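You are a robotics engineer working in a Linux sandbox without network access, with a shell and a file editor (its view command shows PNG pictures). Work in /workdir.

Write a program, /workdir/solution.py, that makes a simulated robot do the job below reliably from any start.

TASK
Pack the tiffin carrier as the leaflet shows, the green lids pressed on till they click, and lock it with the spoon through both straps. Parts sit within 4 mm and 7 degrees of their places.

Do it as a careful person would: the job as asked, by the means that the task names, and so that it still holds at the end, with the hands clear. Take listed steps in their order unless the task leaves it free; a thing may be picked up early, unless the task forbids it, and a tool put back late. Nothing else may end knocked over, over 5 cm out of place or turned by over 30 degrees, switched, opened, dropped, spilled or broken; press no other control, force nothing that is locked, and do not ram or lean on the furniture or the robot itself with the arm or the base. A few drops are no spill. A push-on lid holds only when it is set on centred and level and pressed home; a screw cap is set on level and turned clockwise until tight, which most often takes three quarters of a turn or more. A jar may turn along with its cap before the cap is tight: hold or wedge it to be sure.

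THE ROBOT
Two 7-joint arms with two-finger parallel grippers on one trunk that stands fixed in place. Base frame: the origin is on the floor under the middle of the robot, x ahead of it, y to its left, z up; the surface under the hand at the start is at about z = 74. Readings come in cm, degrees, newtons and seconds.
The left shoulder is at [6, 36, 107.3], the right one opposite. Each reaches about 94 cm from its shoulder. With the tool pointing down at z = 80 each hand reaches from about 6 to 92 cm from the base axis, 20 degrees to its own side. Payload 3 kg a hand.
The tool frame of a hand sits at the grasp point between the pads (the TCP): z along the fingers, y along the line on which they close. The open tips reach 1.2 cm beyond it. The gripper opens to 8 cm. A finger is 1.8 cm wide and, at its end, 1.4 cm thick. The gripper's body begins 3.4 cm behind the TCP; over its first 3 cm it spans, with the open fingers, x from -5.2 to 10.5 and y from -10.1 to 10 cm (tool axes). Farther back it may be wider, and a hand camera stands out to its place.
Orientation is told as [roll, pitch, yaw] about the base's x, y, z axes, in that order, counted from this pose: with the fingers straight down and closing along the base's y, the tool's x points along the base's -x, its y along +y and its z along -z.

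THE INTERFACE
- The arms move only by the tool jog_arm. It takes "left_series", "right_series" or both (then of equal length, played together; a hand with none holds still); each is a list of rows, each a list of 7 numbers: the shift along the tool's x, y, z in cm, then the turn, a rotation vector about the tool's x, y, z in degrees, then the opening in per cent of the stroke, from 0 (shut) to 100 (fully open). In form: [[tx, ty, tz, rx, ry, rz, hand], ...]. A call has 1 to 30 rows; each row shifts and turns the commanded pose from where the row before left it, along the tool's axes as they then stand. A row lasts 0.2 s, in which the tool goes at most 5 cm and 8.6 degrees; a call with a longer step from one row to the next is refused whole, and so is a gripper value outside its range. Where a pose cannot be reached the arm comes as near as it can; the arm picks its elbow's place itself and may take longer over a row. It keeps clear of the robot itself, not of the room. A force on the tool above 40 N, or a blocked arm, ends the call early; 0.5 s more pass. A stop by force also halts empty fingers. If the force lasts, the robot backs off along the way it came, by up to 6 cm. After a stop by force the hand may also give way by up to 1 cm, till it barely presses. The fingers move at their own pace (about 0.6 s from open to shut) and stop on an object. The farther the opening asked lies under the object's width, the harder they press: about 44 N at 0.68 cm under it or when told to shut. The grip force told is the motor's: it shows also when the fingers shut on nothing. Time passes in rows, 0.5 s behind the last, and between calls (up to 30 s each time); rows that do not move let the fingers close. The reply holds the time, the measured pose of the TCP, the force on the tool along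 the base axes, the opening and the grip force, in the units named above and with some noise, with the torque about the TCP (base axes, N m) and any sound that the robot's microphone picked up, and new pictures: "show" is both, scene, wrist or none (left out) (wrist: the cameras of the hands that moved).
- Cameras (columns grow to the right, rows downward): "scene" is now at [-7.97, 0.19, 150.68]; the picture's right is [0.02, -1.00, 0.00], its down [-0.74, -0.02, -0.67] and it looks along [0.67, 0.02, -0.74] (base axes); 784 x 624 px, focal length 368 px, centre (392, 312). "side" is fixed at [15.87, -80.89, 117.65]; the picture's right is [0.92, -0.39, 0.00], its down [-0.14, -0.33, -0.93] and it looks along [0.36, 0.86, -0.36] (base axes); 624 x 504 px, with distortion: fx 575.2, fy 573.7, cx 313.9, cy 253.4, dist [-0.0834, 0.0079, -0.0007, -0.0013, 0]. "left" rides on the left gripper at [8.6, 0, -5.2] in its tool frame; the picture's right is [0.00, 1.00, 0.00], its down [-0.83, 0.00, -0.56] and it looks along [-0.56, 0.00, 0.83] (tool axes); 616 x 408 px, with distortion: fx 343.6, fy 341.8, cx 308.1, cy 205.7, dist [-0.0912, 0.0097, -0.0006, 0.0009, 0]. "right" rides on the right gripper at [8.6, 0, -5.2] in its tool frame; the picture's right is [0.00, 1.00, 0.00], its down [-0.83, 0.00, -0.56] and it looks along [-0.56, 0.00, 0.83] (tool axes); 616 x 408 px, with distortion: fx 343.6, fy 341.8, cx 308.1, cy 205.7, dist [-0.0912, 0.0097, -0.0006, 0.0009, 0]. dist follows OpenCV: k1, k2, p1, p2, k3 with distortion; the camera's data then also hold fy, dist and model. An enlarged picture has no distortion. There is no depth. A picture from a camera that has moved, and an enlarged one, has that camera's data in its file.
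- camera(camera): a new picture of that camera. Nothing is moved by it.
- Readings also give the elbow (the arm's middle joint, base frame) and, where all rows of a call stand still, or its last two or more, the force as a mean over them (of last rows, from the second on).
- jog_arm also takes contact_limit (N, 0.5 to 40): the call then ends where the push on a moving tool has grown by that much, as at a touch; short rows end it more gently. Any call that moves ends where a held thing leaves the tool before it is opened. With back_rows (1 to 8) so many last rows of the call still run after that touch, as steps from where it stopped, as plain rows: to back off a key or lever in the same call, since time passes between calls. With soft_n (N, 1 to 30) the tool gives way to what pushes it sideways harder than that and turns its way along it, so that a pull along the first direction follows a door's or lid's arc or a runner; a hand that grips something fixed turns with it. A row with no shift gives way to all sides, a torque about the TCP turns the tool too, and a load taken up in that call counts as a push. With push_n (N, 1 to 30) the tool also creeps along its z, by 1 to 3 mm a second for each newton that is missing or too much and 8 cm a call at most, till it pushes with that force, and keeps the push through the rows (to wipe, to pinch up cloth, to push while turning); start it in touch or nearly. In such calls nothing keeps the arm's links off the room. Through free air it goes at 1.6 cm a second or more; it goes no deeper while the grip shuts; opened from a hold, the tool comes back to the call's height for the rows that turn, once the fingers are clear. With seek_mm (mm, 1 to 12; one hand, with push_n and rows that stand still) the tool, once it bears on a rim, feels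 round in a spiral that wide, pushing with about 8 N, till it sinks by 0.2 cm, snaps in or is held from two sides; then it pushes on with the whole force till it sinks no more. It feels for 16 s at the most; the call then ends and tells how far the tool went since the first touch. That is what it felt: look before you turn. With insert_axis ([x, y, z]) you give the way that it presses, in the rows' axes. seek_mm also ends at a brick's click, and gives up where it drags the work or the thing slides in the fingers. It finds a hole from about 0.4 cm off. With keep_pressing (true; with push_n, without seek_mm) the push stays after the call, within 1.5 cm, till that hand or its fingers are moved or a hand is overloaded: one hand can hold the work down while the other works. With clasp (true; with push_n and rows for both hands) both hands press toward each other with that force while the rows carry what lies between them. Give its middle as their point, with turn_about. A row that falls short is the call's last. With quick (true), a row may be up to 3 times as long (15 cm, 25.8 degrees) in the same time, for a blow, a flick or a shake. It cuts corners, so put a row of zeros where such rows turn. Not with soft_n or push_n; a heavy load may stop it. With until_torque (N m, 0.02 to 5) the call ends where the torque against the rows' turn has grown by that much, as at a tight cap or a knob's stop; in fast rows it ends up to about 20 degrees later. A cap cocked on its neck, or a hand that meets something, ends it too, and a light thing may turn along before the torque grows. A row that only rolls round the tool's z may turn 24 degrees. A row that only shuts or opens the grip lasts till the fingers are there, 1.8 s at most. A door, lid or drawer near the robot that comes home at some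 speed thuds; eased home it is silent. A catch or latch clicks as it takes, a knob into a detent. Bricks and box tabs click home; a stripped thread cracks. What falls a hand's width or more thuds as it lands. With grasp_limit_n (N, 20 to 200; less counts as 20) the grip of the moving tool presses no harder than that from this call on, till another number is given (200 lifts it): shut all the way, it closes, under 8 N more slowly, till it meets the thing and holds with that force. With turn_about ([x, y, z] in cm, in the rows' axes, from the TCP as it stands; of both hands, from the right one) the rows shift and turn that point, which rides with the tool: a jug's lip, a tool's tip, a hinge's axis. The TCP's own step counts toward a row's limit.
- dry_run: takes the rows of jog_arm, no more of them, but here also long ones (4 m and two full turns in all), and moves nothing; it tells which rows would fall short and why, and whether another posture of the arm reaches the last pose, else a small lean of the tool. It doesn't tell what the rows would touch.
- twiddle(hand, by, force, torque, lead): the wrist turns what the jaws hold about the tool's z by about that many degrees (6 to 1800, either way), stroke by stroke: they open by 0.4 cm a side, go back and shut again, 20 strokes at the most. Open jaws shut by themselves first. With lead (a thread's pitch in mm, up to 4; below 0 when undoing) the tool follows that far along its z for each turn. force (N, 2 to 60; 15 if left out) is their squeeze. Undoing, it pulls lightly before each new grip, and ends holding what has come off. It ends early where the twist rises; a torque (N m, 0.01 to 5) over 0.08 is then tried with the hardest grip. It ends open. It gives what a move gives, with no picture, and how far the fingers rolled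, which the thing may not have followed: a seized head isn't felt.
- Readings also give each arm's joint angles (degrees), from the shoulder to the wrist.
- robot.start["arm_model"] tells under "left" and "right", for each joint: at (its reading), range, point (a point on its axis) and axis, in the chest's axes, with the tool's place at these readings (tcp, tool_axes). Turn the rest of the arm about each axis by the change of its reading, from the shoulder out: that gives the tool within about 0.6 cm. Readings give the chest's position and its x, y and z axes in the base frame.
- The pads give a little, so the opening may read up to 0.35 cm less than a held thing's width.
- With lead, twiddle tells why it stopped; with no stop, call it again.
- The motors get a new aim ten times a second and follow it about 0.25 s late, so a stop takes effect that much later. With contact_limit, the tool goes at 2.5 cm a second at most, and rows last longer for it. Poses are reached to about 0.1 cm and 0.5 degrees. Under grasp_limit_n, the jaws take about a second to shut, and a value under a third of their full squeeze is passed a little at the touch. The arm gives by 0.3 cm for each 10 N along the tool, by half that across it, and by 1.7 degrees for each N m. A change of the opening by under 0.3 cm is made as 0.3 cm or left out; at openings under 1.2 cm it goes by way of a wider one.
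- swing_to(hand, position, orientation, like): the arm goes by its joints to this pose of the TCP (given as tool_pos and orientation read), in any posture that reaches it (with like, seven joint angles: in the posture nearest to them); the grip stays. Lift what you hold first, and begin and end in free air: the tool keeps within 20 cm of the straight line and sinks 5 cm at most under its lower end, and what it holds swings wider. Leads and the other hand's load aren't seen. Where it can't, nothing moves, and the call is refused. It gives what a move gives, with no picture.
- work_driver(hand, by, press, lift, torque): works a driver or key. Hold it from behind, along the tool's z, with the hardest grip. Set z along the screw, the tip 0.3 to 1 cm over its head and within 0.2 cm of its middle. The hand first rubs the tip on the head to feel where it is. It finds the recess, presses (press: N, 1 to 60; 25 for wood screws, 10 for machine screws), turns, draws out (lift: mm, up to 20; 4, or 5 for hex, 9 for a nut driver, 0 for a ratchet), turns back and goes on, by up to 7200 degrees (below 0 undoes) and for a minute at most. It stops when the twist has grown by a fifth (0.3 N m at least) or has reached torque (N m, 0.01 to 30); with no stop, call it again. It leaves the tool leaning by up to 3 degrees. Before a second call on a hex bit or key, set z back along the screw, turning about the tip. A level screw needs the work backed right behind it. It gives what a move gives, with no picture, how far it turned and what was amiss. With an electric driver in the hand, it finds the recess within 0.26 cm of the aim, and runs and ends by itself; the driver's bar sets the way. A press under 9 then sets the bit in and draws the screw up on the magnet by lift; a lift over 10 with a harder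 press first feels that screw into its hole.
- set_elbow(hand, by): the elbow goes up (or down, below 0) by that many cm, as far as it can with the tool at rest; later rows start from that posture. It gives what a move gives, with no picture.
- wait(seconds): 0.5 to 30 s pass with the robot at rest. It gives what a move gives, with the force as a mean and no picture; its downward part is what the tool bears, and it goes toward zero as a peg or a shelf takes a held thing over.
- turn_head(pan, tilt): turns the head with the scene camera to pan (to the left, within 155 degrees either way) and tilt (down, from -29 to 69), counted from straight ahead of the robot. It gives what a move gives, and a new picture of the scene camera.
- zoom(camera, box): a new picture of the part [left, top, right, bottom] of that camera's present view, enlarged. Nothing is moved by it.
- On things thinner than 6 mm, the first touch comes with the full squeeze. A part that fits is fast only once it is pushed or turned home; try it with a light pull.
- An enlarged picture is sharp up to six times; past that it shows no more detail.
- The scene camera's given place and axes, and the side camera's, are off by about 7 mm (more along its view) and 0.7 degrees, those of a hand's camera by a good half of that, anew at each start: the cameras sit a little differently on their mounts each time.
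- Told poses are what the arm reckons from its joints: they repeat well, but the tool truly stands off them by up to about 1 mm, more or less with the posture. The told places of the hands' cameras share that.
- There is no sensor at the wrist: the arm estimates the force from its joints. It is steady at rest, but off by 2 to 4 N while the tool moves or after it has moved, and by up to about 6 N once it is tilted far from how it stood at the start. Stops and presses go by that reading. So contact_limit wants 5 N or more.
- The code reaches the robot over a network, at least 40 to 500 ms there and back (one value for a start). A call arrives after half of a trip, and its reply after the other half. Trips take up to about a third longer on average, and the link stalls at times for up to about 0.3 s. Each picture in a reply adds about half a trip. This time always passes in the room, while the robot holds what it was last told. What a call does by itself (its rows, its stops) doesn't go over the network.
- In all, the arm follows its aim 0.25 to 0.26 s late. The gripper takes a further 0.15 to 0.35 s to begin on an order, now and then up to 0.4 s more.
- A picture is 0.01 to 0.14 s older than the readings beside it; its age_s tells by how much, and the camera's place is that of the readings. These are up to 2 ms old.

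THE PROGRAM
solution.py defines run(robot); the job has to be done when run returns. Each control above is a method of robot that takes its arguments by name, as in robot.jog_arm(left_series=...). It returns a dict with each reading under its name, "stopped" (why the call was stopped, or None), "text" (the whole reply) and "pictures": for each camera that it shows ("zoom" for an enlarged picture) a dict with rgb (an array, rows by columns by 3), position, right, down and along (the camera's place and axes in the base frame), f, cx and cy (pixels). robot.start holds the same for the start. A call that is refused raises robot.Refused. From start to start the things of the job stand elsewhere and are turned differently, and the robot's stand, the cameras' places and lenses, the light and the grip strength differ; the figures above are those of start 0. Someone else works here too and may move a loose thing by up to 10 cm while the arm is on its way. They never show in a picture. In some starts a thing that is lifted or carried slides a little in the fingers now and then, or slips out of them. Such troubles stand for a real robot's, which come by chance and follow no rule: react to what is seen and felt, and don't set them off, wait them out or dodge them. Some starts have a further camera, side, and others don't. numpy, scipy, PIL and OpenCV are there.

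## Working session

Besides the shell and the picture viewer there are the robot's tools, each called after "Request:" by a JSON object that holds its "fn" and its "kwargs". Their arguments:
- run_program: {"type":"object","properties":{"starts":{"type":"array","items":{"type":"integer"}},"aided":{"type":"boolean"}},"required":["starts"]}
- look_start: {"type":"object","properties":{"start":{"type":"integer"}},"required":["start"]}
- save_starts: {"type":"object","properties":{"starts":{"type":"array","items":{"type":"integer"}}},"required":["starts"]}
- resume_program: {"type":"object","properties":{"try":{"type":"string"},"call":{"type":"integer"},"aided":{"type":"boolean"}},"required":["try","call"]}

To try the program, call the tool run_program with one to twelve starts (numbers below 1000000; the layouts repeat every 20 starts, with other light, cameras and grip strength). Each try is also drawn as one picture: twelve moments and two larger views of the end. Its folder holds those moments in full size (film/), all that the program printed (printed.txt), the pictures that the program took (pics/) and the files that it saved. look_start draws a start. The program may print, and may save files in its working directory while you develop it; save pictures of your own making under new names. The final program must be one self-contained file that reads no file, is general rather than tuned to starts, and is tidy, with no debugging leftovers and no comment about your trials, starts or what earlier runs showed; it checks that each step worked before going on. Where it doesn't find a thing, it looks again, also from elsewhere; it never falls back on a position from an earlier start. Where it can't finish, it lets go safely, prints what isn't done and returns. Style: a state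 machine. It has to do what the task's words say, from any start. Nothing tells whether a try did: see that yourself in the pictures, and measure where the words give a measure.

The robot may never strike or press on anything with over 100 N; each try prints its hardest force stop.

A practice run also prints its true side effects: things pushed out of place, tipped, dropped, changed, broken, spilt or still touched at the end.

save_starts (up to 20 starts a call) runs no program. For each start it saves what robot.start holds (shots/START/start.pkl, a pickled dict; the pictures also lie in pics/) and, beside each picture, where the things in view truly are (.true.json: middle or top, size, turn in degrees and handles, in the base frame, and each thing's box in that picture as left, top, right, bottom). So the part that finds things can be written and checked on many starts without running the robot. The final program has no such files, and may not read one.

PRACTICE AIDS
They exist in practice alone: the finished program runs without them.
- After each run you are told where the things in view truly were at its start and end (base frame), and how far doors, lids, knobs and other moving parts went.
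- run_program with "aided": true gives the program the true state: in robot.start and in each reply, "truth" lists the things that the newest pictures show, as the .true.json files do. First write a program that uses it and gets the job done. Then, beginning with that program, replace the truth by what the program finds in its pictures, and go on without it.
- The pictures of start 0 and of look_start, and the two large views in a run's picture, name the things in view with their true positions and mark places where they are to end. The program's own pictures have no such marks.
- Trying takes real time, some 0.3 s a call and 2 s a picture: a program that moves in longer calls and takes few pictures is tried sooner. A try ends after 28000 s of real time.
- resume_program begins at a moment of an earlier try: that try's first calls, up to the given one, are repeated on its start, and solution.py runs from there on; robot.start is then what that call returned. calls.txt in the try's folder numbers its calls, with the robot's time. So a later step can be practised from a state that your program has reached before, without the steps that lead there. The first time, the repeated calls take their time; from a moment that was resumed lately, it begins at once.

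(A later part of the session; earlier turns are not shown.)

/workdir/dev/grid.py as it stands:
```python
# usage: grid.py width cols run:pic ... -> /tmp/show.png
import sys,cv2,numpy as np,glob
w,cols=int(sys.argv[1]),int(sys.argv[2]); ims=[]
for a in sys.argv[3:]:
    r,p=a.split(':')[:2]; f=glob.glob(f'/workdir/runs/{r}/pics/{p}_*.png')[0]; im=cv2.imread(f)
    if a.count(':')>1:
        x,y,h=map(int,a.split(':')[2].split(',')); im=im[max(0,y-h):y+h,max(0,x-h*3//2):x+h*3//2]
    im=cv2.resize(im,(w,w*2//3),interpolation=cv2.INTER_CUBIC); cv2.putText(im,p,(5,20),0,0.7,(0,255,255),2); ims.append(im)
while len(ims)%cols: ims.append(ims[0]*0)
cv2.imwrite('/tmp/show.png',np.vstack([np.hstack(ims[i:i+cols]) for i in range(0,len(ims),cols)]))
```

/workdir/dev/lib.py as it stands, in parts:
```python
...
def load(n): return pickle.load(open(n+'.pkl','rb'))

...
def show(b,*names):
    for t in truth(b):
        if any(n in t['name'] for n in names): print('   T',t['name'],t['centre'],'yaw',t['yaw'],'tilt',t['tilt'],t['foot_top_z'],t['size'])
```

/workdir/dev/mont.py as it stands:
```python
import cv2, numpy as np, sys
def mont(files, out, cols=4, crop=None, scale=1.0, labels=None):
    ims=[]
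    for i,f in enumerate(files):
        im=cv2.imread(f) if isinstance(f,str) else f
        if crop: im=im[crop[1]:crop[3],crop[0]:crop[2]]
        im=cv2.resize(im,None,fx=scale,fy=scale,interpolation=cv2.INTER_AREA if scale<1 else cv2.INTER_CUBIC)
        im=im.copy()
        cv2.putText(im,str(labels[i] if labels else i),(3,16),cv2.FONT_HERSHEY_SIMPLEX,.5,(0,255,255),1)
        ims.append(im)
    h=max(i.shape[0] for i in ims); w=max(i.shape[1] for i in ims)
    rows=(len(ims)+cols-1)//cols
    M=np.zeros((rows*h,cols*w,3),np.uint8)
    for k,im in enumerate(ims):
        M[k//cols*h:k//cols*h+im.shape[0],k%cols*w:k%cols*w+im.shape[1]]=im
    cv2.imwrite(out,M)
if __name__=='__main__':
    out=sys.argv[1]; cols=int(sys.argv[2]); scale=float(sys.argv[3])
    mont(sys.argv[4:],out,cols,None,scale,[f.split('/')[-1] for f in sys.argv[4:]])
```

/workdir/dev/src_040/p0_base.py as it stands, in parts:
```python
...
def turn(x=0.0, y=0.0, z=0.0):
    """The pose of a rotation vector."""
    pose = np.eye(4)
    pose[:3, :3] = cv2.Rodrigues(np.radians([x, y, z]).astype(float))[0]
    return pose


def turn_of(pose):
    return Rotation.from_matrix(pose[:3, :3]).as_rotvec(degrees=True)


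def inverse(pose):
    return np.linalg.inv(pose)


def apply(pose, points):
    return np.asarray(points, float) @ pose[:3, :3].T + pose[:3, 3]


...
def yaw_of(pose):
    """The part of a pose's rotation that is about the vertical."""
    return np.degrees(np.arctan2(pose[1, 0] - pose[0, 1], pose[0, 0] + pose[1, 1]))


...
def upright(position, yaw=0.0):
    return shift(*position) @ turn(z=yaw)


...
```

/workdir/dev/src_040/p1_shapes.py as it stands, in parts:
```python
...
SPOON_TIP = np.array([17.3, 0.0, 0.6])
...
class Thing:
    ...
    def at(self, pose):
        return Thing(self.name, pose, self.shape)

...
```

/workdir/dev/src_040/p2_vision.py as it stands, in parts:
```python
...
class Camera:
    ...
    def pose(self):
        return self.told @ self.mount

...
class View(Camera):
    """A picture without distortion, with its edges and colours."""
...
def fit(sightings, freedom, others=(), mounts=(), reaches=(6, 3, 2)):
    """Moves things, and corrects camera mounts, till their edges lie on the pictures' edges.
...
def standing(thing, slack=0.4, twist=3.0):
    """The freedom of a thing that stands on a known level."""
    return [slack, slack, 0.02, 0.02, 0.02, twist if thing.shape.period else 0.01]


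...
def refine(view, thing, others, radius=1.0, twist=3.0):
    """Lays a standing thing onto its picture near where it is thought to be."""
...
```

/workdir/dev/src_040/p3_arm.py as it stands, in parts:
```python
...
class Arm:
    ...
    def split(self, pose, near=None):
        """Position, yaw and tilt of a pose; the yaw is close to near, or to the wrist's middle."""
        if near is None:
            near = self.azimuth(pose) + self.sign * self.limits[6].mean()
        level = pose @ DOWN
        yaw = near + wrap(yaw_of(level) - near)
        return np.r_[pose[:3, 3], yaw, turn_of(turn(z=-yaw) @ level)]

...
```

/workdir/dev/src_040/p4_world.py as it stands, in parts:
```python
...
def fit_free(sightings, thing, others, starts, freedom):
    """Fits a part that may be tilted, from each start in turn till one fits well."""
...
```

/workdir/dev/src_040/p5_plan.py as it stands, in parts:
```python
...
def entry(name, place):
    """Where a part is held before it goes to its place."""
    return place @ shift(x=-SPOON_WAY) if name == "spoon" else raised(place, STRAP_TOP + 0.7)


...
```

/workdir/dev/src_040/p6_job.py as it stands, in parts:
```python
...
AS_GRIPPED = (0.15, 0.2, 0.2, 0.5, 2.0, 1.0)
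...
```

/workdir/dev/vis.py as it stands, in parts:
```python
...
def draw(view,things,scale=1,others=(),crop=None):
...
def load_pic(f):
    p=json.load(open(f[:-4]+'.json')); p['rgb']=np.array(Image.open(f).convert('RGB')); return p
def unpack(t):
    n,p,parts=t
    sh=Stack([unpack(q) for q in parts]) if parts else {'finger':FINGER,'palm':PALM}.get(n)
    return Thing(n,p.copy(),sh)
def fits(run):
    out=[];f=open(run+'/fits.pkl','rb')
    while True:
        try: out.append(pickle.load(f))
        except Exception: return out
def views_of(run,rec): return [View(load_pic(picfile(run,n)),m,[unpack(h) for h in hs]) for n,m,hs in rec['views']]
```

```bash
cd /workdir; cat > dev/t18.py <<'EOF'
from vis import *
F=fits('/workdir/runs/041_start149')
rec=[r for r in F if r['tag']=='loc' and r['state']=='aim_spoon'][0]
mount0=rec['views'][0][1]; carrier=unpack(rec['thing'])
R='/workdir/runs/040_start149/pics/'
place=upright((-9.7,0,16.78))
ims=[]
for a,b in ((605,607),(632,634),(639,641),(654,656),(670,672),(677,679),(715,717),(721,723)):
    views=[View(load_pic(R+'%d_zoom.png'%k),mount0.copy()) for k in (a,b)]
    m=refine(views[0],carrier,[],3.0,3.0)
    ms=fit([(v,carrier) for v in views],{carrier:standing(carrier)},[],[(v.mount,[0.2]*6) for v in views],(12,6,3))
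    nominal=Thing('spoon',carrier.pose@entry('spoon',place))
    out=[]
    for tilt in (0,1.5,-1.5,3,-3):
        L,p=fit_free(views,nominal,[carrier],[nominal.pose@turn(y=tilt)],AS_GRIPPED)
        q=inverse(carrier.pose)@p
        out.append((round(L,2),np.round(apply(q,SPOON_TIP)-(0,0,17.38),2).tolist(),np.round(apply(q,(0,0,.6))-(0,0,17.38),2).tolist(),np.round(turn_of(q),1).tolist()))
        if tilt==0: sp=nominal.at(p)
    print(a,b,np.round(carrier.pose[:3,3],2),round(yaw_of(carrier.pose),1),[round(m.quality,2) for m in ms], [np.round(np.r_[(inverse(mount0)@v.mount)[:3,3],turn_of(inverse(mount0)@v.mount)],2).tolist() for v in views])
    for o in out: print('     ',*o)
    ims.append(draw(views[1],[carrier,sp],2))
cv2.imwrite('/tmp/show.png',np.vstack([np.hstack([ims[i][250:650],ims[i+1][250:650]]) for i in (0,2,4,6)]))
EOF
cd dev; python3 t18.py
```

```text
605 607 [63.09 -1.57 74.03] 1.4 [np.float64(0.64), np.float64(0.6)] [[0.06, -0.11, -0.01, -0.07, -0.11, 0.18], [-0.02, -0.02, 0.14, 0.07, 0.12, -0.26]]
      0.81 [-8.54, -0.02, 0.09] [-25.84, 0.14, 0.19] [-0.1, 0.3, -0.5]
      0.69 [-8.51, -0.14, -0.3] [-25.8, 0.17, 0.3] [0.9, 2.0, -1.0]
      0.81 [-8.54, -0.02, 0.09] [-25.84, 0.14, 0.19] [-0.1, 0.3, -0.5]
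      0.69 [-8.5, -0.13, -0.27] [-25.79, 0.17, 0.3] [0.9, 1.9, -1.0]
      0.81 [-8.54, -0.02, 0.09] [-25.84, 0.14, 0.19] [-0.1, 0.3, -0.5]
632 634 [63.79 -1.52 74.05] 1.0 [np.float64(0.6), np.float64(0.58)] [[0.05, -0.18, 0.08, -0.3, -0.33, 0.15], [-0.09, -0.0, 0.13, 0.07, 0.05, -0.43]]
      0.63 [-9.13, -0.11, -0.16] [-26.43, -0.05, 0.29] [0.7, 1.5, -0.2]
      0.63 [-8.47, -0.09, -0.05] [-25.77, -0.17, -0.13] [1.1, -0.2, 0.3]
      0.68 [-8.46, 0.01, 0.26] [-25.76, -0.08, 0.17] [0.5, -0.3, 0.3]
      0.63 [-9.14, -0.12, -0.16] [-26.43, -0.06, 0.29] [0.7, 1.5, -0.2]
      0.69 [-8.69, 0.01, 0.26] [-25.99, -0.08, 0.17] [0.4, -0.3, 0.3]
639 641 [63.84 -1.53 74.06] 0.8 [np.float64(0.59), np.float64(0.59)] [[0.04, -0.16, 0.0, -0.26, -0.27, 0.16], [-0.09, 0.02, 0.12, 0.05, 0.08, -0.32]]
      0.64 [-8.49, 0.04, -0.04] [-25.79, 0.01, 0.01] [0.4, 0.2, 0.1]
      0.63 [-8.49, 0.04, -0.05] [-25.79, 0.01, 0.0] [0.4, 0.2, 0.1]
      0.76 [-8.49, 0.16, 0.38] [-25.78, -0.01, -0.1] [-0.2, -1.6, 0.6]
      0.64 [-8.48, 0.04, -0.04] [-25.78, 0.01, 0.01] [0.4, 0.2, 0.1]
      0.76 [-8.49, 0.16, 0.38] [-25.78, -0.01, -0.1] [-0.2, -1.6, 0.6]
654 656 [64.64 -1.65 74.06] 1.7 [np.float64(0.59), np.float64(0.57)] [[0.04, -0.18, 0.03, -0.37, -0.3, 0.11], [-0.09, 0.02, 0.13, 0.04, 0.02, -0.4]]
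      0.62 [-9.18, 0.49, 0.02] [-26.48, 0.66, 0.03] [0.5, 0.0, -0.6]
      0.62 [-9.18, 0.49, 0.02] [-26.48, 0.66, 0.04] [0.4, 0.0, -0.6]
      0.62 [-9.16, 0.5, 0.07] [-26.45, 0.66, 0.05] [0.3, -0.1, -0.5]
      0.62 [-9.18, 0.49, 0.03] [-26.48, 0.66, 0.03] [0.4, 0.0, -0.6]
      0.76 [-9.18, 0.62, 0.47] [-26.47, 0.63, -0.08] [-0.3, -1.8, -0.0]
670 672 [65.25 -1.62 74.08] 1.8 [np.float64(0.56), np.float64(0.59)] [[0.05, -0.19, 0.05, -0.28, -0.33, 0.16], [-0.1, 0.03, 0.13, 0.11, 0.1, -0.35]]
      0.64 [-8.9, 0.08, -0.12] [-26.2, 0.23, 0.05] [0.4, 0.6, -0.5]
      0.66 [-8.91, 0.08, -0.11] [-26.21, 0.23, 0.05] [0.5, 0.5, -0.5]
      0.78 [-8.91, 0.19, 0.3] [-26.21, 0.21, -0.05] [-0.4, -1.2, -0.1]
      0.64 [-8.9, 0.08, -0.12] [-26.2, 0.23, 0.05] [0.4, 0.6, -0.5]
      0.77 [-8.93, 0.2, 0.32] [-26.22, 0.2, -0.07] [0.0, -1.3, -0.0]
677 679 [65.23 -1.64 74.08] 1.8 [np.float64(0.58), np.float64(0.56)] [[0.06, -0.15, -0.02, -0.27, -0.32, 0.16], [-0.1, -0.01, 0.12, 0.01, 0.11, -0.32]]
      0.64 [-8.34, 0.04, -0.07] [-25.64, 0.04, 0.01] [0.2, 0.3, -0.0]
      0.63 [-8.34, 0.02, -0.14] [-25.64, 0.04, 0.02] [0.3, 0.5, -0.1]
      0.77 [-8.35, 0.16, 0.38] [-25.64, 0.01, -0.1] [-0.8, -1.6, 0.5]
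      0.63 [-8.34, 0.04, -0.08] [-25.64, 0.04, 0.01] [0.3, 0.3, -0.0]
      0.77 [-8.35, 0.16, 0.38] [-25.65, 0.01, -0.1] [-0.8, -1.6, 0.5]
715 717 [66.09 -1.64 74.08] 1.7 [np.float64(0.61), np.float64(0.59)] [[0.04, -0.11, 0.01, -0.04, -0.1, 0.16], [-0.04, 0.02, 0.11, 0.06, 0.08, -0.26]]
      0.71 [-8.77, -0.14, -0.24] [-26.06, 0.19, 0.29] [0.8, 1.8, -1.1]
      0.7 [-8.78, -0.15, -0.26] [-26.07, 0.18, 0.29] [0.8, 1.8, -1.1]
      0.83 [-8.8, -0.02, 0.13] [-26.1, 0.15, 0.18] [0.0, 0.2, -0.6]
      0.7 [-8.77, -0.15, -0.25] [-26.06, 0.19, 0.29] [0.8, 1.8, -1.1]
      0.83 [-8.8, -0.02, 0.13] [-26.1, 0.15, 0.18] [0.0, 0.1, -0.6]
721 723 [66.11 -1.65 74.08] 1.6 [np.float64(0.61), np.float64(0.58)] [[0.05, -0.11, -0.02, -0.06, -0.12, 0.21], [-0.05, 0.05, 0.11, 0.13, 0.14, -0.27]]
      0.8 [-8.39, 0.04, -0.07] [-25.69, 0.07, 0.03] [0.2, 0.3, -0.1]
      0.65 [-8.32, -0.04, -0.32] [-25.62, 0.1, 0.13] [0.5, 1.5, -0.5]
      0.8 [-8.39, 0.04, -0.07] [-25.69, 0.07, 0.03] [0.1, 0.3, -0.1]
      0.65 [-8.37, -0.11, -0.52] [-25.66, 0.11, 0.16] [0.7, 2.2, -0.7]
      0.8 [-8.39, 0.04, -0.07] [-25.69, 0.07, 0.03] [0.1, 0.3, -0.1]
```

```bash
cd /workdir; python3 - <<'EOF'
import cv2,numpy as np
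R='runs/040_start149/pics/'
ims=[]
for k in (607,613,616,730):
    im=cv2.imread(R+'%d_zoom.png'%k); print(im.shape)
    h,w=im.shape[:2]
    c=im[int(h*.36):int(h*.64),:][::-1]
    ims.append(cv2.resize(c,(1800,int(c.shape[0]*1800/w)),interpolation=cv2.INTER_CUBIC))
cv2.imwrite('/tmp/show.png',np.vstack(ims))
EOF
cat > dev/t19.py <<'EOF'
from vis import *
import sys
def ff(sightings, thing, others, starts, freedom, reachsets=((10,5,3),(24,12,6,3))):
    out=[]
    for start, reaches in itertools.product(starts, reachsets):
        guess = thing.at(start.copy())
        ms = fit([(v, guess) for v in sightings], {guess: freedom}, others, (), reaches)
        out.append((np.mean([m.likeness for m in ms]),guess.pose))
    return out
runs=sorted(glob.glob('/workdir/runs/0[34]*/fits.pkl'))
for f in runs[int(sys.argv[1])::2]:
    run=f[:-9]
    for r in fits(run):
        if r['tag']=='free' and r['state']=='aim_spoon':
            try: views=views_of(run,r)
            except Exception as e: continue
            th=unpack(r['thing']); c=unpack(r['others'][0]); s0=r['start']
            t0=time.process_time()
            tilts=sorted(np.arange(-6,6.1,1.),key=abs)
            res=ff(views,th,[c],[s0@turn(y=t) for t in tilts],AS_GRIPPED,((10,5,3),))
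            dt=time.process_time()-t0
            L,p=max(res,key=lambda x:x[0])
            tip=lambda p:apply(inverse(c.pose)@p,SPOON_TIP)-(0,0,17.38)
            d=tip(p)-tip(th.pose)
            others=[(l,tip(q)[2]-tip(p)[2]) for l,q in res if abs(tip(q)[2]-tip(p)[2])>.15]
            print(run[-12:],'was %.2f'%r['score'],'best %.2f'%L,'dtip',np.round(d,2),'second',np.round(max(others,default=(0,0)),2),'nbest',sum(abs(tip(q)[2]-tip(p)[2])<.08 for l,q in res),'%.1fs'%dt,'***' if abs(d[2])>.15 else '',flush=True)
EOF
cd dev; (OMP_NUM_THREADS=1 python3 t19.py 0 > /tmp/o0.txt &  OMP_NUM_THREADS=1 python3 t19.py 1 > /tmp/o1.txt; wait); sort /tmp/o0.txt /tmp/o1.txt
```

```text
(411, 616, 3)
(411, 616, 3)
(411, 616, 3)
(411, 616, 3)
/030_start52 was 0.67 best 0.67 dtip [0. 0. 0.] second [ 0.48 -0.44] nbest 6 0.3s 
/030_start53 was 0.70 best 0.70 dtip [-0.02  0.    0.01] second [ 0.57 -0.38] nbest 6 0.3s 
/030_start53 was 0.71 best 0.71 dtip [-0.   -0.01 -0.  ] second [ 0.55 -0.39] nbest 6 0.3s 
/030_start54 was 0.56 best 0.56 dtip [-0. -0. -0.] second [0.47 0.18] nbest 5 0.3s 
/030_start54 was 0.56 best 0.57 dtip [-0.11  0.01  0.01] second [0.46 0.23] nbest 5 0.3s 
/030_start55 was 0.55 best 0.55 dtip [-0.  0. -0.] second [0.44 0.29] nbest 3 0.3s 
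/030_start56 was 0.59 best 0.59 dtip [ 0.01  0.   -0.  ] second [ 0.44 -0.35] nbest 5 0.3s 
/030_start56 was 0.59 best 0.59 dtip [ 0.05 -0.02  0.02] second [ 0.44 -0.35] nbest 6 0.3s 
/030_start57 was 0.61 best 0.62 dtip [-0.06  0.17  0.  ] second [ 0.6  -0.36] nbest 3 0.3s 
/030_start57 was 0.66 best 0.67 dtip [-0.32 -0.02 -0.  ] second [ 0.6  -0.33] nbest 5 0.3s 
/030_start57 was 0.67 best 0.67 dtip [-0.28  0.02  0.01] second [0.58 0.25] nbest 4 0.3s 
/030_start58 was 0.50 best 0.50 dtip [-0.03 -0.51 -0.19] second [0.5  0.22] nbest 1 0.3s ***
/030_start58 was 0.50 best 0.51 dtip [0.   0.04 0.02] second [0.48 0.17] nbest 2 0.3s 
/030_start58 was 0.60 best 0.60 dtip [0.   0.02 0.01] second [ 0.6  -0.21] nbest 1 0.3s 
/030_start59 was 0.63 best 0.63 dtip [0.01 0.   0.  ] second [ 0.51 -0.37] nbest 4 0.3s 
/030_start60 was 0.65 best 0.65 dtip [-0. -0.  0.] second [ 0.52 -0.45] nbest 6 0.3s 
/030_start61 was 0.53 best 0.54 dtip [0. 0. 0.] second [ 0.53 -0.19] nbest 1 0.3s 
/030_start61 was 0.56 best 0.55 dtip [-0.03 -0.   -0.  ] second [0.51 0.27] nbest 2 0.3s 
/030_start61 was 0.56 best 0.56 dtip [ 0. -0. -0.] second [0.52 0.32] nbest 2 0.3s 
/030_start61 was 0.68 best 0.22 dtip [ 0.46 -0.88  3.93] second [0.17 1.68] nbest 2 0.3s ***
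/030_start62 was 0.68 best 0.67 dtip [-0.13 -0.01  0.  ] second [ 0.54 -0.42] nbest 6 0.3s 
/030_start62 was 0.68 best 0.69 dtip [-0.02 -0.    0.  ] second [ 0.56 -0.43] nbest 5 0.3s 
/030_start62 was 0.70 best 0.70 dtip [0.02 0.   0.  ] second [ 0.56 -0.41] nbest 6 0.3s 
/030_start63 was 0.65 best 0.65 dtip [ 0. -0. -0.] second [ 0.5  -0.48] nbest 5 0.3s 
/030_start63 was 0.66 best 0.66 dtip [-0.01 -0.    0.  ] second [0.55 0.2 ] nbest 4 0.3s 
/031_start64 was 0.69 best 0.69 dtip [0.04 0.01 0.  ] second [0.62 0.16] nbest 4 0.3s 
/031_start64 was 0.69 best 0.70 dtip [0.1  0.02 0.  ] second [ 0.57 -0.41] nbest 4 0.3s 
/031_start64 was 0.72 best 0.72 dtip [-0.01 -0.    0.  ] second [0.64 0.16] nbest 4 0.3s 
/031_start65 was 0.54 best 0.54 dtip [-0.02 -0.01 -0.01] second [0.46 0.17] nbest 5 0.3s 
/031_start65 was 0.55 best 0.55 dtip [0.01 0.   0.  ] second [ 0.45 -0.38] nbest 6 0.3s 
/031_start66 was 0.59 best 0.59 dtip [ 0.25 -0.09  0.07] second [ 0.4  -1.01] nbest 1 0.3s 
/031_start66 was 0.67 best 0.66 dtip [-0.04  0.17 -0.04] second [ 0.55 -0.39] nbest 5 0.3s 
/031_start66 was 0.68 best 0.68 dtip [-0.    0.01 -0.  ] second [ 0.55 -0.35] nbest 5 0.3s 
/031_start66 was 0.69 best 0.70 dtip [-0.    0.01 -0.  ] second [ 0.58 -0.32] nbest 4 0.3s 
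/031_start66 was 0.71 best 0.71 dtip [ 0.  0. -0.] second [ 0.58 -0.33] nbest 4 0.3s 
/031_start66 was 0.73 best 0.73 dtip [ 0.01 -0.02  0.01] second [ 0.58 -0.34] nbest 4 0.3s 
/031_start67 was 0.69 best 0.69 dtip [ 0.01 -0.01 -0.  ] second [0.57 0.22] nbest 3 0.3s 
/031_start67 was 0.71 best 0.72 dtip [-0.01 -0.01  0.  ] second [ 0.64 -0.35] nbest 4 0.3s 
/031_start68 was 0.67 best 0.67 dtip [-0.03  0.02  0.01] second [0.5  0.28] nbest 4 0.3s 
/031_start68 was 0.68 best 0.68 dtip [-0.01  0.    0.  ] second [0.5  0.26] nbest 4 0.3s 
/031_start69 was 0.58 best 0.57 dtip [ 0.57 -0.07 -0.41] second [0.55 0.32] nbest 1 0.3s ***
/031_start69 was 0.60 best 0.60 dtip [-0.25  0.04  0.02] second [ 0.59 -0.33] nbest 3 0.3s 
/031_start69 was 0.61 best 0.61 dtip [0.02 0.02 0.01] second [ 0.6  -0.35] nbest 3 0.3s 
/031_start69 was 0.62 best 0.62 dtip [0.02 0.02 0.01] second [ 0.55 -0.41] nbest 4 0.3s 
/031_start69 was 0.64 best 0.64 dtip [ 0.  0. -0.] second [ 0.58 -0.38] nbest 5 0.3s 
/031_start69 was 0.65 best 0.63 dtip [0.   0.08 0.03] second [ 0.54 -0.38] nbest 3 0.3s 
/031_start70 was 0.65 best 0.64 dtip [ 0.02 -0.   -0.  ] second [0.52 0.25] nbest 4 0.3s 
/031_start70 was 0.65 best 0.65 dtip [ 0.01 -0.    0.  ] second [0.51 0.24] nbest 5 0.3s 
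/031_start71 was 0.67 best 0.67 dtip [-0.01  0.03  0.01] second [ 0.47 -0.24] nbest 3 0.3s 
/031_start71 was 0.69 best 0.69 dtip [ 0.   -0.01 -0.  ] second [0.54 0.29] nbest 5 0.3s 
/031_start78 was 0.74 best 0.74 dtip [-0.01 -0.    0.  ] second [0.57 0.24] nbest 2 0.3s 
/031_start78 was 0.74 best 0.74 dtip [-0.02 -0.    0.  ] second [0.61 0.37] nbest 3 0.3s 
/031_start78 was 0.75 best 0.75 dtip [0. 0. 0.] second [0.6  0.49] nbest 3 0.3s 
/031_start83 was 0.62 best 0.62 dtip [-0.   -0.01  0.01] second [ 0.51 -0.28] nbest 4 0.3s 
/031_start83 was 0.64 best 0.64 dtip [-0. -0.  0.] second [0.52 0.22] nbest 3 0.3s 
033_start110 was 0.63 best 0.63 dtip [-0.01 -0.   -0.  ] second [0.55 0.23] nbest 5 0.3s 
033_start110 was 0.66 best 0.66 dtip [ 0.26 -0.   -0.01] second [0.56 0.24] nbest 5 0.3s 
033_start110 was 0.66 best 0.67 dtip [-0.11 -0.   -0.  ] second [ 0.58 -0.37] nbest 6 0.3s 
035_start108 was 0.79 best 0.79 dtip [-0.  0.  0.] second [ 0.64 -0.45] nbest 4 0.4s 
035_start112 was 0.75 best 0.75 dtip [0. 0. 0.] second [ 0.6 -0.5] nbest 6 0.4s 
035_start112 was 0.76 best 0.76 dtip [0. 0. 0.] second [ 0.57 -0.46] nbest 6 0.3s 
035_start113 was 0.70 best 0.70 dtip [0. 0. 0.] second [ 0.55 -0.41] nbest 6 0.4s 
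035_start114 was 0.67 best 0.67 dtip [0. 0. 0.] second [ 0.58 -0.44] nbest 5 0.4s 
035_start115 was 0.66 best 0.66 dtip [ 0.  0. -0.] second [0.52 0.4 ] nbest 3 0.4s 
035_start116 was 0.71 best 0.71 dtip [-0. -0. -0.] second [0.62 0.24] nbest 4 0.4s 
036_start108 was 0.81 best 0.81 dtip [0. 0. 0.] second [ 0.62 -0.48] nbest 4 0.4s 
036_start117 was 0.72 best 0.73 dtip [-0.01 -0.    0.  ] second [ 0.58 -0.4 ] nbest 6 0.4s 
036_start118 was 0.77 best 0.77 dtip [0. 0. 0.] second [ 0.66 -0.26] nbest 3 0.4s 
036_start119 was 0.77 best 0.77 dtip [-0.  0.  0.] second [ 0.66 -0.37] nbest 4 0.4s 
037_start108 was 0.75 best 0.75 dtip [0. 0. 0.] second [ 0.7  -0.43] nbest 4 0.4s 
037_start108 was 0.75 best 0.76 dtip [-0.01  0.   -0.  ] second [0.63 0.26] nbest 5 0.4s 
037_start108 was 0.77 best 0.77 dtip [ 0. -0. -0.] second [ 0.63 -0.44] nbest 4 0.4s 
037_start108 was 0.78 best 0.78 dtip [-0.  0. -0.] second [0.69 0.2 ] nbest 5 0.4s 
037_start108 was 0.79 best 0.79 dtip [0. 0. 0.] second [0.65 0.23] nbest 4 0.4s 
037_start108 was 0.80 best 0.80 dtip [0. 0. 0.] second [ 0.65 -0.45] nbest 4 0.4s 
037_start108 was 0.80 best 0.80 dtip [0. 0. 0.] second [ 0.67 -0.36] nbest 5 0.4s 
037_start108 was 0.81 best 0.58 dtip [-0.16  0.15 -0.67] second [ 0.54 -0.16] nbest 2 0.4s ***
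037_start108 was 0.82 best 0.82 dtip [-0.  0.  0.] second [ 0.7  -0.36] nbest 4 0.4s 
037_start108 was 0.82 best 0.82 dtip [-0.  0. -0.] second [ 0.69 -0.33] nbest 4 0.4s 
037_start120 was 0.64 best 0.64 dtip [0. 0. 0.] second [ 0.58 -0.45] nbest 4 0.4s 
037_start120 was 0.65 best 0.65 dtip [0. 0. 0.] second [ 0.58 -0.32] nbest 5 0.4s 
037_start120 was 0.70 best 0.70 dtip [0. 0. 0.] second [ 0.62 -0.36] nbest 5 0.4s 
037_start120 was 0.74 best 0.38 dtip [ 0.12  0.88 -0.48] second [ 0.25 -0.64] nbest 5 0.4s ***
037_start121 was 0.63 best 0.55 dtip [-0.01 -0.08 -0.3 ] second [0.55 0.33] nbest 3 0.4s ***
037_start121 was 0.64 best 0.64 dtip [0. 0. 0.] second [ 0.55 -0.54] nbest 2 0.4s 
037_start121 was 0.73 best 0.73 dtip [-0.  0.  0.] second [ 0.62 -0.37] nbest 2 0.4s 
037_start121 was 0.73 best 0.73 dtip [-0.01 -0.    0.  ] second [ 0.59 -0.44] nbest 3 0.4s 
037_start121 was 0.74 best 0.74 dtip [0. 0. 0.] second [ 0.59 -0.44] nbest 3 0.4s 
037_start121 was 0.75 best 0.75 dtip [-0.  0.  0.] second [ 0.6  -0.39] nbest 3 0.3s 
037_start122 was 0.72 best 0.72 dtip [-0. -0.  0.] second [ 0.64 -0.22] nbest 6 0.4s 
037_start122 was 0.73 best 0.73 dtip [-0.  0.  0.] second [ 0.63 -0.34] nbest 6 0.4s 
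037_start122 was 0.73 best 0.73 dtip [-0.01 -0.    0.  ] second [0.6  0.31] nbest 1 0.4s 
037_start122 was 0.77 best 0.77 dtip [0. 0. 0.] second [ 0.66 -0.27] nbest 6 0.4s 
037_start123 was 0.68 best 0.68 dtip [0. 0. 0.] second [ 0.55 -0.56] nbest 6 0.3s 
038_start123 was 0.70 best 0.70 dtip [ 0.01  0.   -0.  ] second [ 0.58 -0.48] nbest 6 0.4s 
038_start123 was 0.70 best 0.70 dtip [-0.   -0.    0.01] second [ 0.55 -0.57] nbest 6 0.4s 
038_start123 was 0.72 best 0.72 dtip [0. 0. 0.] second [ 0.58 -0.43] nbest 3 0.4s 
038_start124 was 0.73 best 0.73 dtip [ 0. -0. -0.] second [0.66 0.19] nbest 5 0.4s 
038_start124 was 0.73 best 0.73 dtip [ 0.01 -0.   -0.  ] second [ 0.64 -0.23] nbest 4 0.4s 
038_start124 was 0.73 best 0.73 dtip [0. 0. 0.] second [ 0.62 -0.22] nbest 4 0.4s 
038_start124 was 0.74 best 0.74 dtip [-0.  0. -0.] second [ 0.61 -0.27] nbest 4 0.4s 
038_start125 was 0.65 best 0.66 dtip [-0. -0. -0.] second [ 0.54 -0.44] nbest 5 0.4s 
038_start125 was 0.68 best 0.68 dtip [-0.  0.  0.] second [ 0.56 -0.43] nbest 4 0.4s 
038_start125 was 0.74 best 0.74 dtip [-0.  0.  0.] second [ 0.62 -0.35] nbest 4 0.4s 
038_start126 was 0.82 best 0.82 dtip [ 0. -0.  0.] second [ 0.68 -0.44] nbest 5 0.4s 
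038_start126 was 0.82 best 0.82 dtip [0. 0. 0.] second [ 0.63 -0.45] nbest 5 0.4s 
038_start126 was 0.86 best 0.86 dtip [-0. -0.  0.] second [ 0.69 -0.39] nbest 5 0.4s 
038_start126 was 0.87 best 0.87 dtip [0. 0. 0.] second [ 0.69 -0.39] nbest 4 0.4s 
038_start127 was 0.71 best 0.71 dtip [0. 0. 0.] second [ 0.58 -0.51] nbest 4 0.4s 
038_start127 was 0.73 best 0.73 dtip [ 0.  0. -0.] second [ 0.59 -0.43] nbest 3 0.4s 
038_start127 was 0.73 best 0.73 dtip [-0. -0. -0.] second [ 0.6  -0.48] nbest 4 0.4s 
038_start127 was 0.73 best 0.73 dtip [0. 0. 0.] second [ 0.62 -0.44] nbest 4 0.4s 
038_start128 was 0.65 best 0.59 dtip [-0.03 -0.04 -0.12] second [ 0.57 -0.2 ] nbest 1 0.4s 
038_start128 was 0.77 best 0.77 dtip [ 0. -0.  0.] second [ 0.65 -0.42] nbest 4 0.4s 
038_start128 was 0.77 best 0.77 dtip [0. 0. 0.] second [ 0.65 -0.37] nbest 4 0.4s 
038_start129 was 0.85 best 0.85 dtip [ 0. -0.  0.] second [ 0.71 -0.36] nbest 5 0.4s 
038_start130 was 0.49 best 0.44 dtip [ 0.01  0.   -0.  ] second [ 0.37 -0.45] nbest 3 0.3s 
038_start130 was 0.69 best 0.69 dtip [0. 0. 0.] second [ 0.6  -0.42] nbest 3 0.4s 
038_start130 was 0.71 best 0.71 dtip [ 0.   -0.    0.03] second [ 0.64 -0.55] nbest 4 0.3s 
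038_start130 was 0.72 best 0.72 dtip [-0. -0.  0.] second [ 0.64 -0.5 ] nbest 3 0.4s 
039_start131 was 0.80 best 0.80 dtip [0. 0. 0.] second [ 0.64 -0.4 ] nbest 4 0.4s 
039_start132 was 0.73 best 0.73 dtip [0.01 0.   0.  ] second [0.56 0.37] nbest 6 0.3s 
039_start133 was 0.76 best 0.76 dtip [-0.  0.  0.] second [ 0.61 -0.38] nbest 6 0.4s 
039_start134 was 0.66 best 0.66 dtip [0. 0. 0.] second [ 0.58 -0.51] nbest 5 0.4s 
039_start135 was 0.68 best 0.68 dtip [0. 0. 0.] second [0.53 0.37] nbest 3 0.4s 
039_start135 was 0.69 best 0.69 dtip [0. 0. 0.] second [ 0.54 -0.65] nbest 3 0.4s 
039_start136 was 0.71 best 0.71 dtip [-0. -0. -0.] second [ 0.62 -0.24] nbest 4 0.4s 
039_start137 was 0.73 best 0.73 dtip [0. 0. 0.] second [ 0.61 -0.43] nbest 3 0.4s 
039_start138 was 0.72 best 0.72 dtip [-0.01  0.    0.  ] second [ 0.59 -0.44] nbest 3 0.4s 
039_start138 was 0.73 best 0.73 dtip [-0.  0.  0.] second [ 0.57 -0.54] nbest 3 0.4s 
039_start139 was 0.75 best 0.75 dtip [-0.  0.  0.] second [ 0.67 -0.37] nbest 5 0.4s 
039_start140 was 0.64 best 0.64 dtip [0. 0. 0.] second [ 0.6  -0.34] nbest 4 0.4s 
039_start140 was 0.65 best 0.65 dtip [-0.01  0.    0.  ] second [ 0.6  -0.34] nbest 4 0.4s 
039_start141 was 0.78 best 0.78 dtip [-0.  0.  0.] second [ 0.64 -0.39] nbest 3 0.4s 
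039_start142 was 0.78 best 0.78 dtip [-0.01 -0.    0.  ] second [ 0.69 -0.34] nbest 6 0.4s 
039_start142 was 0.80 best 0.80 dtip [-0.01 -0.    0.01] second [ 0.64 -0.39] nbest 6 0.4s 
041_start146 was 0.87 best 0.87 dtip [ 0.  0. -0.] second [ 0.74 -0.36] nbest 5 0.4s 
041_start146 was 0.88 best 0.88 dtip [-0.02  0.    0.  ] second [ 0.62 -0.43] nbest 5 0.4s 
041_start148 was 0.76 best 0.76 dtip [-0.01 -0.    0.  ] second [ 0.62 -0.46] nbest 4 0.4s 
041_start148 was 0.82 best 0.82 dtip [-0.01  0.    0.  ] second [ 0.66 -0.44] nbest 4 0.4s 
041_start149 was 0.81 best 0.81 dtip [0. 0. 0.] second [ 0.69 -0.36] nbest 3 0.4s 
```

View /tmp/show.png

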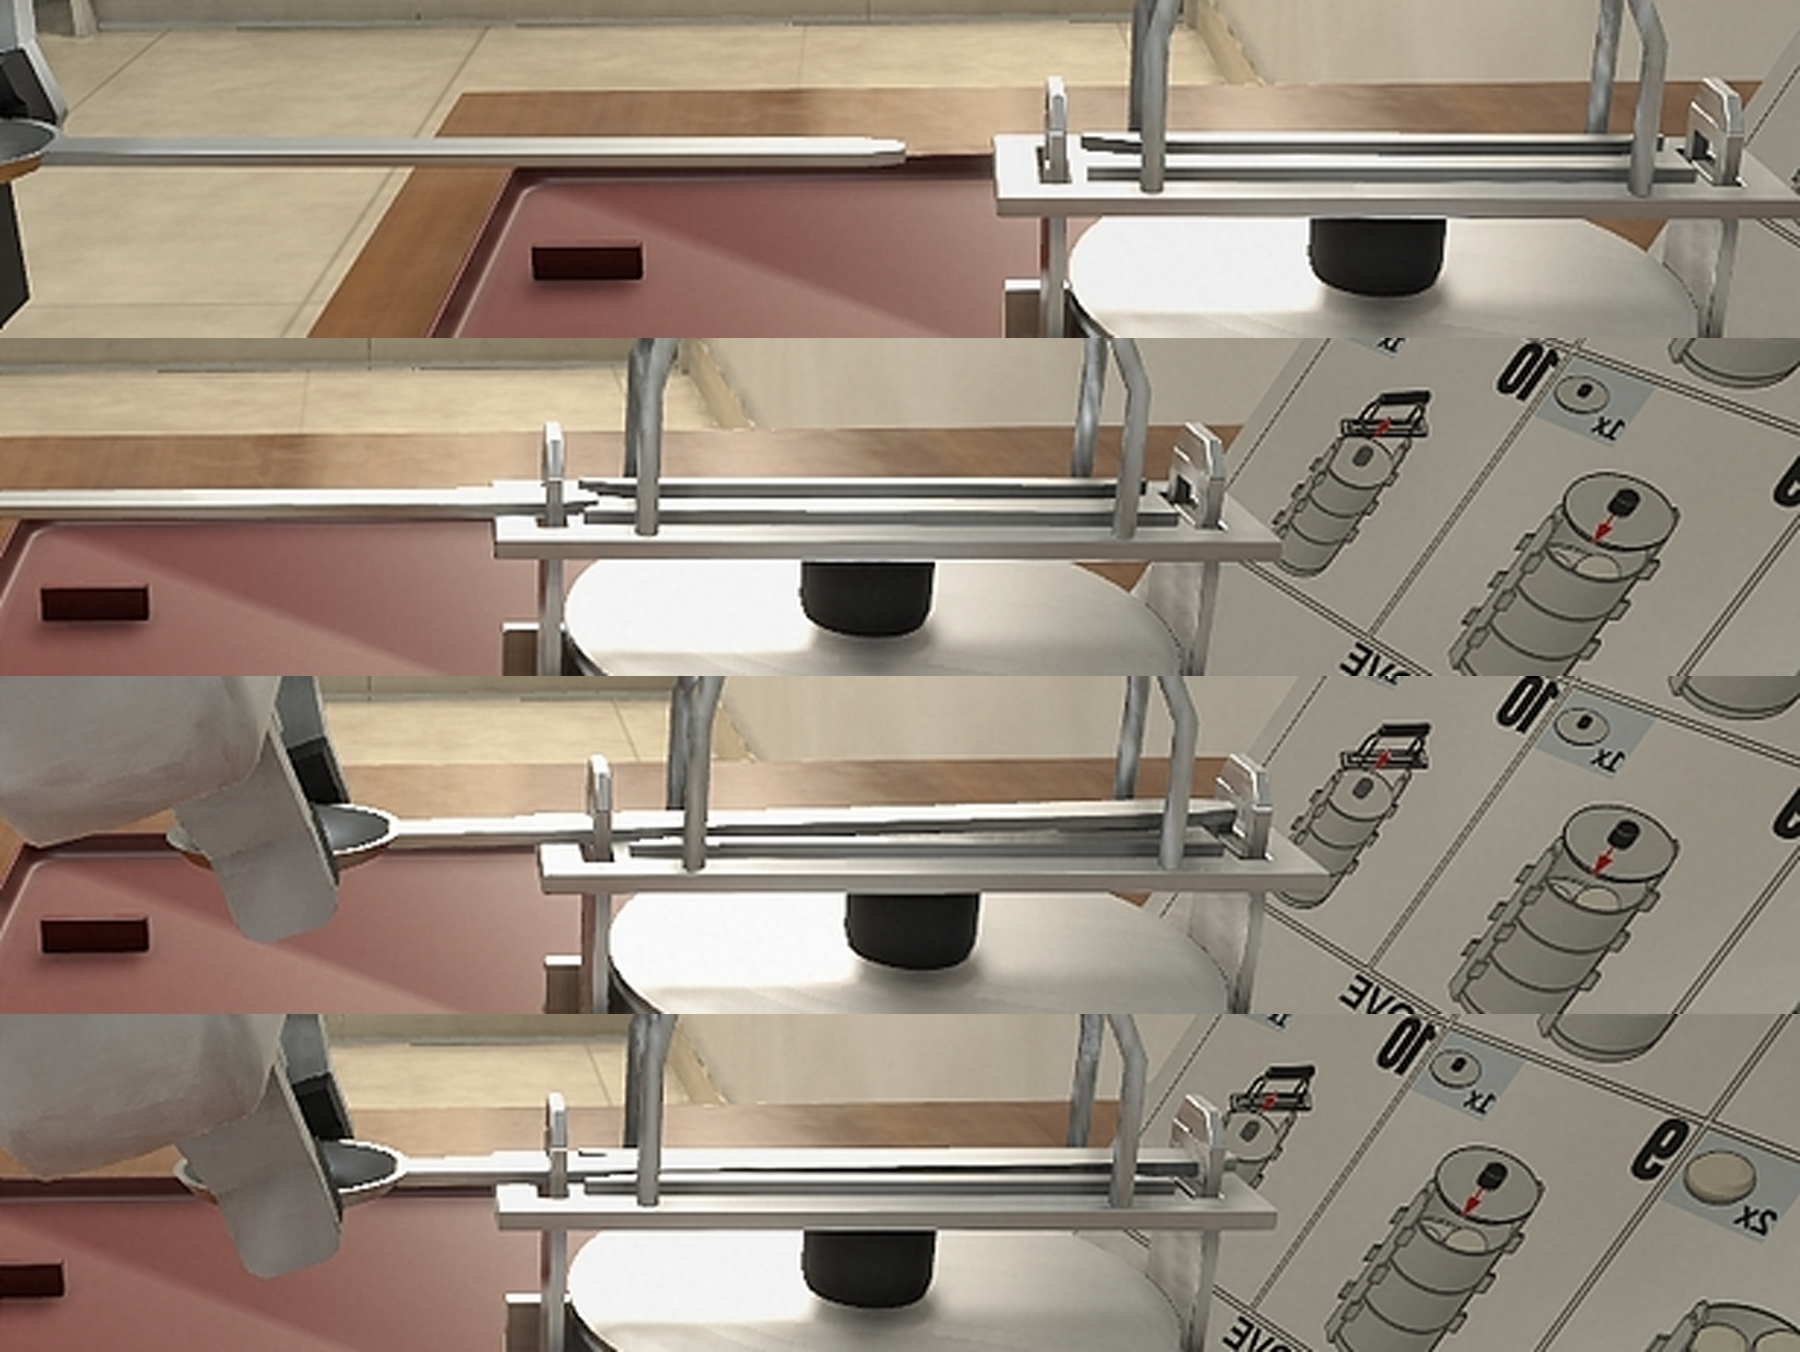

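```bash
cd /workdir; ls runs/040_start148/pics | grep png | sort -n | tail -50 | tr '\n' ' '; python3 - <<'EOF'
import glob,json,os
fs=sorted(glob.glob('/workdir/runs/040_start148/pics/*.json'),key=lambda f:int(os.path.basename(f).split('_')[0]))[-42:]
for f in fs:
    j=json.load(open(f)); print(os.path.basename(f),[round(x,2) for x in j['position']],[round(x,3) for x in j['right']],j.get('time'))
EOF
```

```text
464_right.png 468_right.png 471_right.png 489_right.png 496_right.png 502_right.png 510_right.png 512_right.png 516_left.png 520_left.png 533_left.png 537_left.png 540_left.png 543_left.png 554_left.png 560_left.png 570_left.png 574_left.png 584_left.png 590_left.png 594_left.png 607_left.png 609_left.png 613_right.png 616_right.png 626_right.png 632_right.png 634_right.png 639_right.png 644_right.png 648_right.png 658_right.png 667_right.png 679_right.png 681_right.png 684_right.png 687_right.png 698_right.png 704_zoom.png 706_zoom.png 711_zoom.png 714_zoom.png 720_zoom.png 723_zoom.png 731_right.png 733_right.png 748_left.png 750_left.png 765_left.png 767_left.png 516_left.json [60.47, 27.96, 108.3] [0.001, 1.0, -0.003] None
520_left.json [60.47, 27.96, 90.01] [0.001, 1.0, -0.003] None
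533_left.json [59.84, 29.07, 108.91] [0.123, 0.992, -0.004] None
537_left.json [70.2, 37.12, 108.93] [0.992, -0.127, -0.001] None
540_left.json [60.17, 27.58, 108.32] [-0.002, 1.0, 0.002] None
543_left.json [60.29, 27.54, 89.96] [-0.001, 1.0, 0.001] None
554_left.json [70.79, -15.34, 108.39] [0.047, -0.999, -0.003] None
560_left.json [70.8, -5.73, 101.17] [0.048, -0.999, -0.006] None
570_left.json [60.41, 27.61, 108.32] [-0.004, 1.0, -0.003] None
574_left.json [60.5, 27.59, 89.96] [0.004, 1.0, -0.003] None
584_left.json [71.0, 4.28, 108.3] [0.053, -0.999, -0.011] None
590_left.json [70.59, -5.58, 101.5] [0.054, -0.999, -0.009] None
594_left.json [70.69, -5.51, 101.37] [0.095, -0.996, -0.002] None
607_left.json [70.8, -5.57, 108.33] [0.078, -0.997, -0.001] None
609_left.json [80.81, -0.75, 108.31] [0.053, -0.999, -0.003] None
613_right.json [70.92, -42.42, 108.11] [-1.0, 0.013, 0.003] None
616_right.json [70.84, -37.29, 92.78] [-1.0, 0.014, -0.002] None
626_right.json [49.38, 1.37, 108.09] [-0.315, 0.949, 0.001] None
632_right.json [54.46, -8.43, 103.99] [-0.317, 0.948, 0.036] None
634_right.json [55.07, -8.69, 103.87] [-0.341, 0.939, 0.04] None
639_right.json [55.01, -8.32, 103.94] [-0.302, 0.953, 0.035] None
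644_right.json [54.97, -8.31, 103.91] [-0.295, 0.955, 0.036] None
648_right.json [55.1, -8.34, 104.24] [-0.294, 0.955, 0.049] None
658_right.json [55.28, -8.4, 104.18] [-0.295, 0.953, 0.063] None
667_right.json [55.11, -8.54, 104.42] [-0.303, 0.951, 0.064] None
679_right.json [54.28, -8.2, 108.15] [-0.294, 0.956, 0.001] None
681_right.json [44.33, -13.25, 108.13] [-0.302, 0.953, 0.001] None
684_right.json [48.33, -58.06, 105.18] [-1.0, 0.011, 0.001] None
687_right.json [48.3, -53.29, 86.55] [-1.0, 0.012, 0.004] None
698_right.json [28.36, -6.53, 104.96] [-0.303, 0.953, -0.002] None
704_zoom.json [53.97, -0.01, 117.22] [0.999, 0.052, -0.001] None
706_zoom.json [44.3, 23.06, 103.46] [0.951, 0.308, 0.0] None
711_zoom.json [53.82, -0.45, 117.26] [0.998, 0.07, -0.001] None
714_zoom.json [43.63, 22.38, 103.52] [0.947, 0.321, -0.002] None
720_zoom.json [43.66, 22.36, 103.54] [0.947, 0.32, -0.003] None
723_zoom.json [43.66, 22.36, 103.53] [0.947, 0.32, -0.003] None
731_right.json [48.7, -22.41, 105.17] [-0.324, 0.946, 0.006] None
733_right.json [38.78, -6.59, 105.14] [-0.296, 0.955, 0.004] None
748_left.json [43.55, -16.78, 105.38] [-0.297, 0.955, 0.005] None
750_left.json [38.94, -2.04, 105.38] [-0.307, 0.952, 0.003] None
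765_left.json [43.88, -17.2, 105.29] [-0.311, 0.95, 0.005] None
767_left.json [38.88, -2.2, 105.34] [-0.311, 0.95, 0.003] None
```

```bash
cd /workdir; R=040_start148; python3 dev/grid.py 600 3 $R:607 $R:609 $R:626 $R:632 $R:634 $R:639 $R:644 $R:648 $R:658 $R:667 $R:679 $R:731; awk '$1>=560 && $1<=640' runs/$R/calls.txt | tr '\n' ';' | cut -c1-2500
```

```text
560 991.7 s camera;561 992.7 s swing_to;562 995.1 s jog_arm;563 995.2 s camera;564 997.1 s jog_arm;565 998.3 s jog_arm;566 999.5 s jog_arm;567 1001.2 s jog_arm;568 1003.4 s jog_arm;569 1004.8 s jog_arm;570 1007.0 s jog_arm;571 1009.6 s jog_arm;572 1012.8 s jog_arm;573 1012.8 s camera;574 1015.4 s jog_arm;575 1016.8 s jog_arm;576 1018.0 s jog_arm;577 1019.1 s jog_arm;578 1020.3 s jog_arm;579 1020.4 s camera;580 1023.2 s jog_arm;581 1023.2 s camera;582 1025.9 s jog_arm;583 1027.1 s jog_arm;584 1028.2 s jog_arm;585 1028.3 s camera;586 1031.0 s jog_arm;587 1032.2 s jog_arm;588 1033.7 s jog_arm;589 1034.9 s jog_arm;590 1034.9 s camera;591 1037.7 s jog_arm;592 1038.8 s jog_arm;593 1040.0 s jog_arm;594 1040.1 s camera;595 1043.1 s jog_arm;596 1044.2 s jog_arm;597 1045.4 s jog_arm;598 1047.1 s jog_arm;599 1048.5 s jog_arm;600 1049.6 s jog_arm;601 1050.8 s jog_arm;602 1052.0 s jog_arm;603 1053.2 s jog_arm;604 1053.2 s camera;605 1056.0 s jog_arm;606 1057.2 s jog_arm;607 1058.3 s jog_arm;608 1060.0 s jog_arm;609 1061.3 s jog_arm;610 1062.5 s jog_arm;611 1063.7 s jog_arm;612 1064.9 s jog_arm;613 1064.9 s camera;614 1067.6 s jog_arm;615 1068.8 s jog_arm;616 1069.9 s jog_arm;617 1072.3 s jog_arm;618 1074.5 s jog_arm;619 1075.9 s jog_arm;620 1078.2 s jog_arm;621 1079.6 s jog_arm;622 1081.8 s jog_arm;623 1082.8 s swing_to;624 1082.9 s camera;625 1085.5 s swing_to;626 1085.6 s camera;627 1088.6 s jog_arm;628 1092.4 s swing_to;629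 1092.5 s camera;630 1093.7 s swing_to;631 1096.3 s jog_arm;632 1096.3 s camera;633 1098.4 s jog_arm;634 1099.5 s jog_arm;635 1100.7 s jog_arm;636 1102.7 s jog_arm;637 1104.7 s jog_arm;638 1106.2 s jog_arm;639 1108.4 s jog_arm;640 1111.2 s jog_arm;
```

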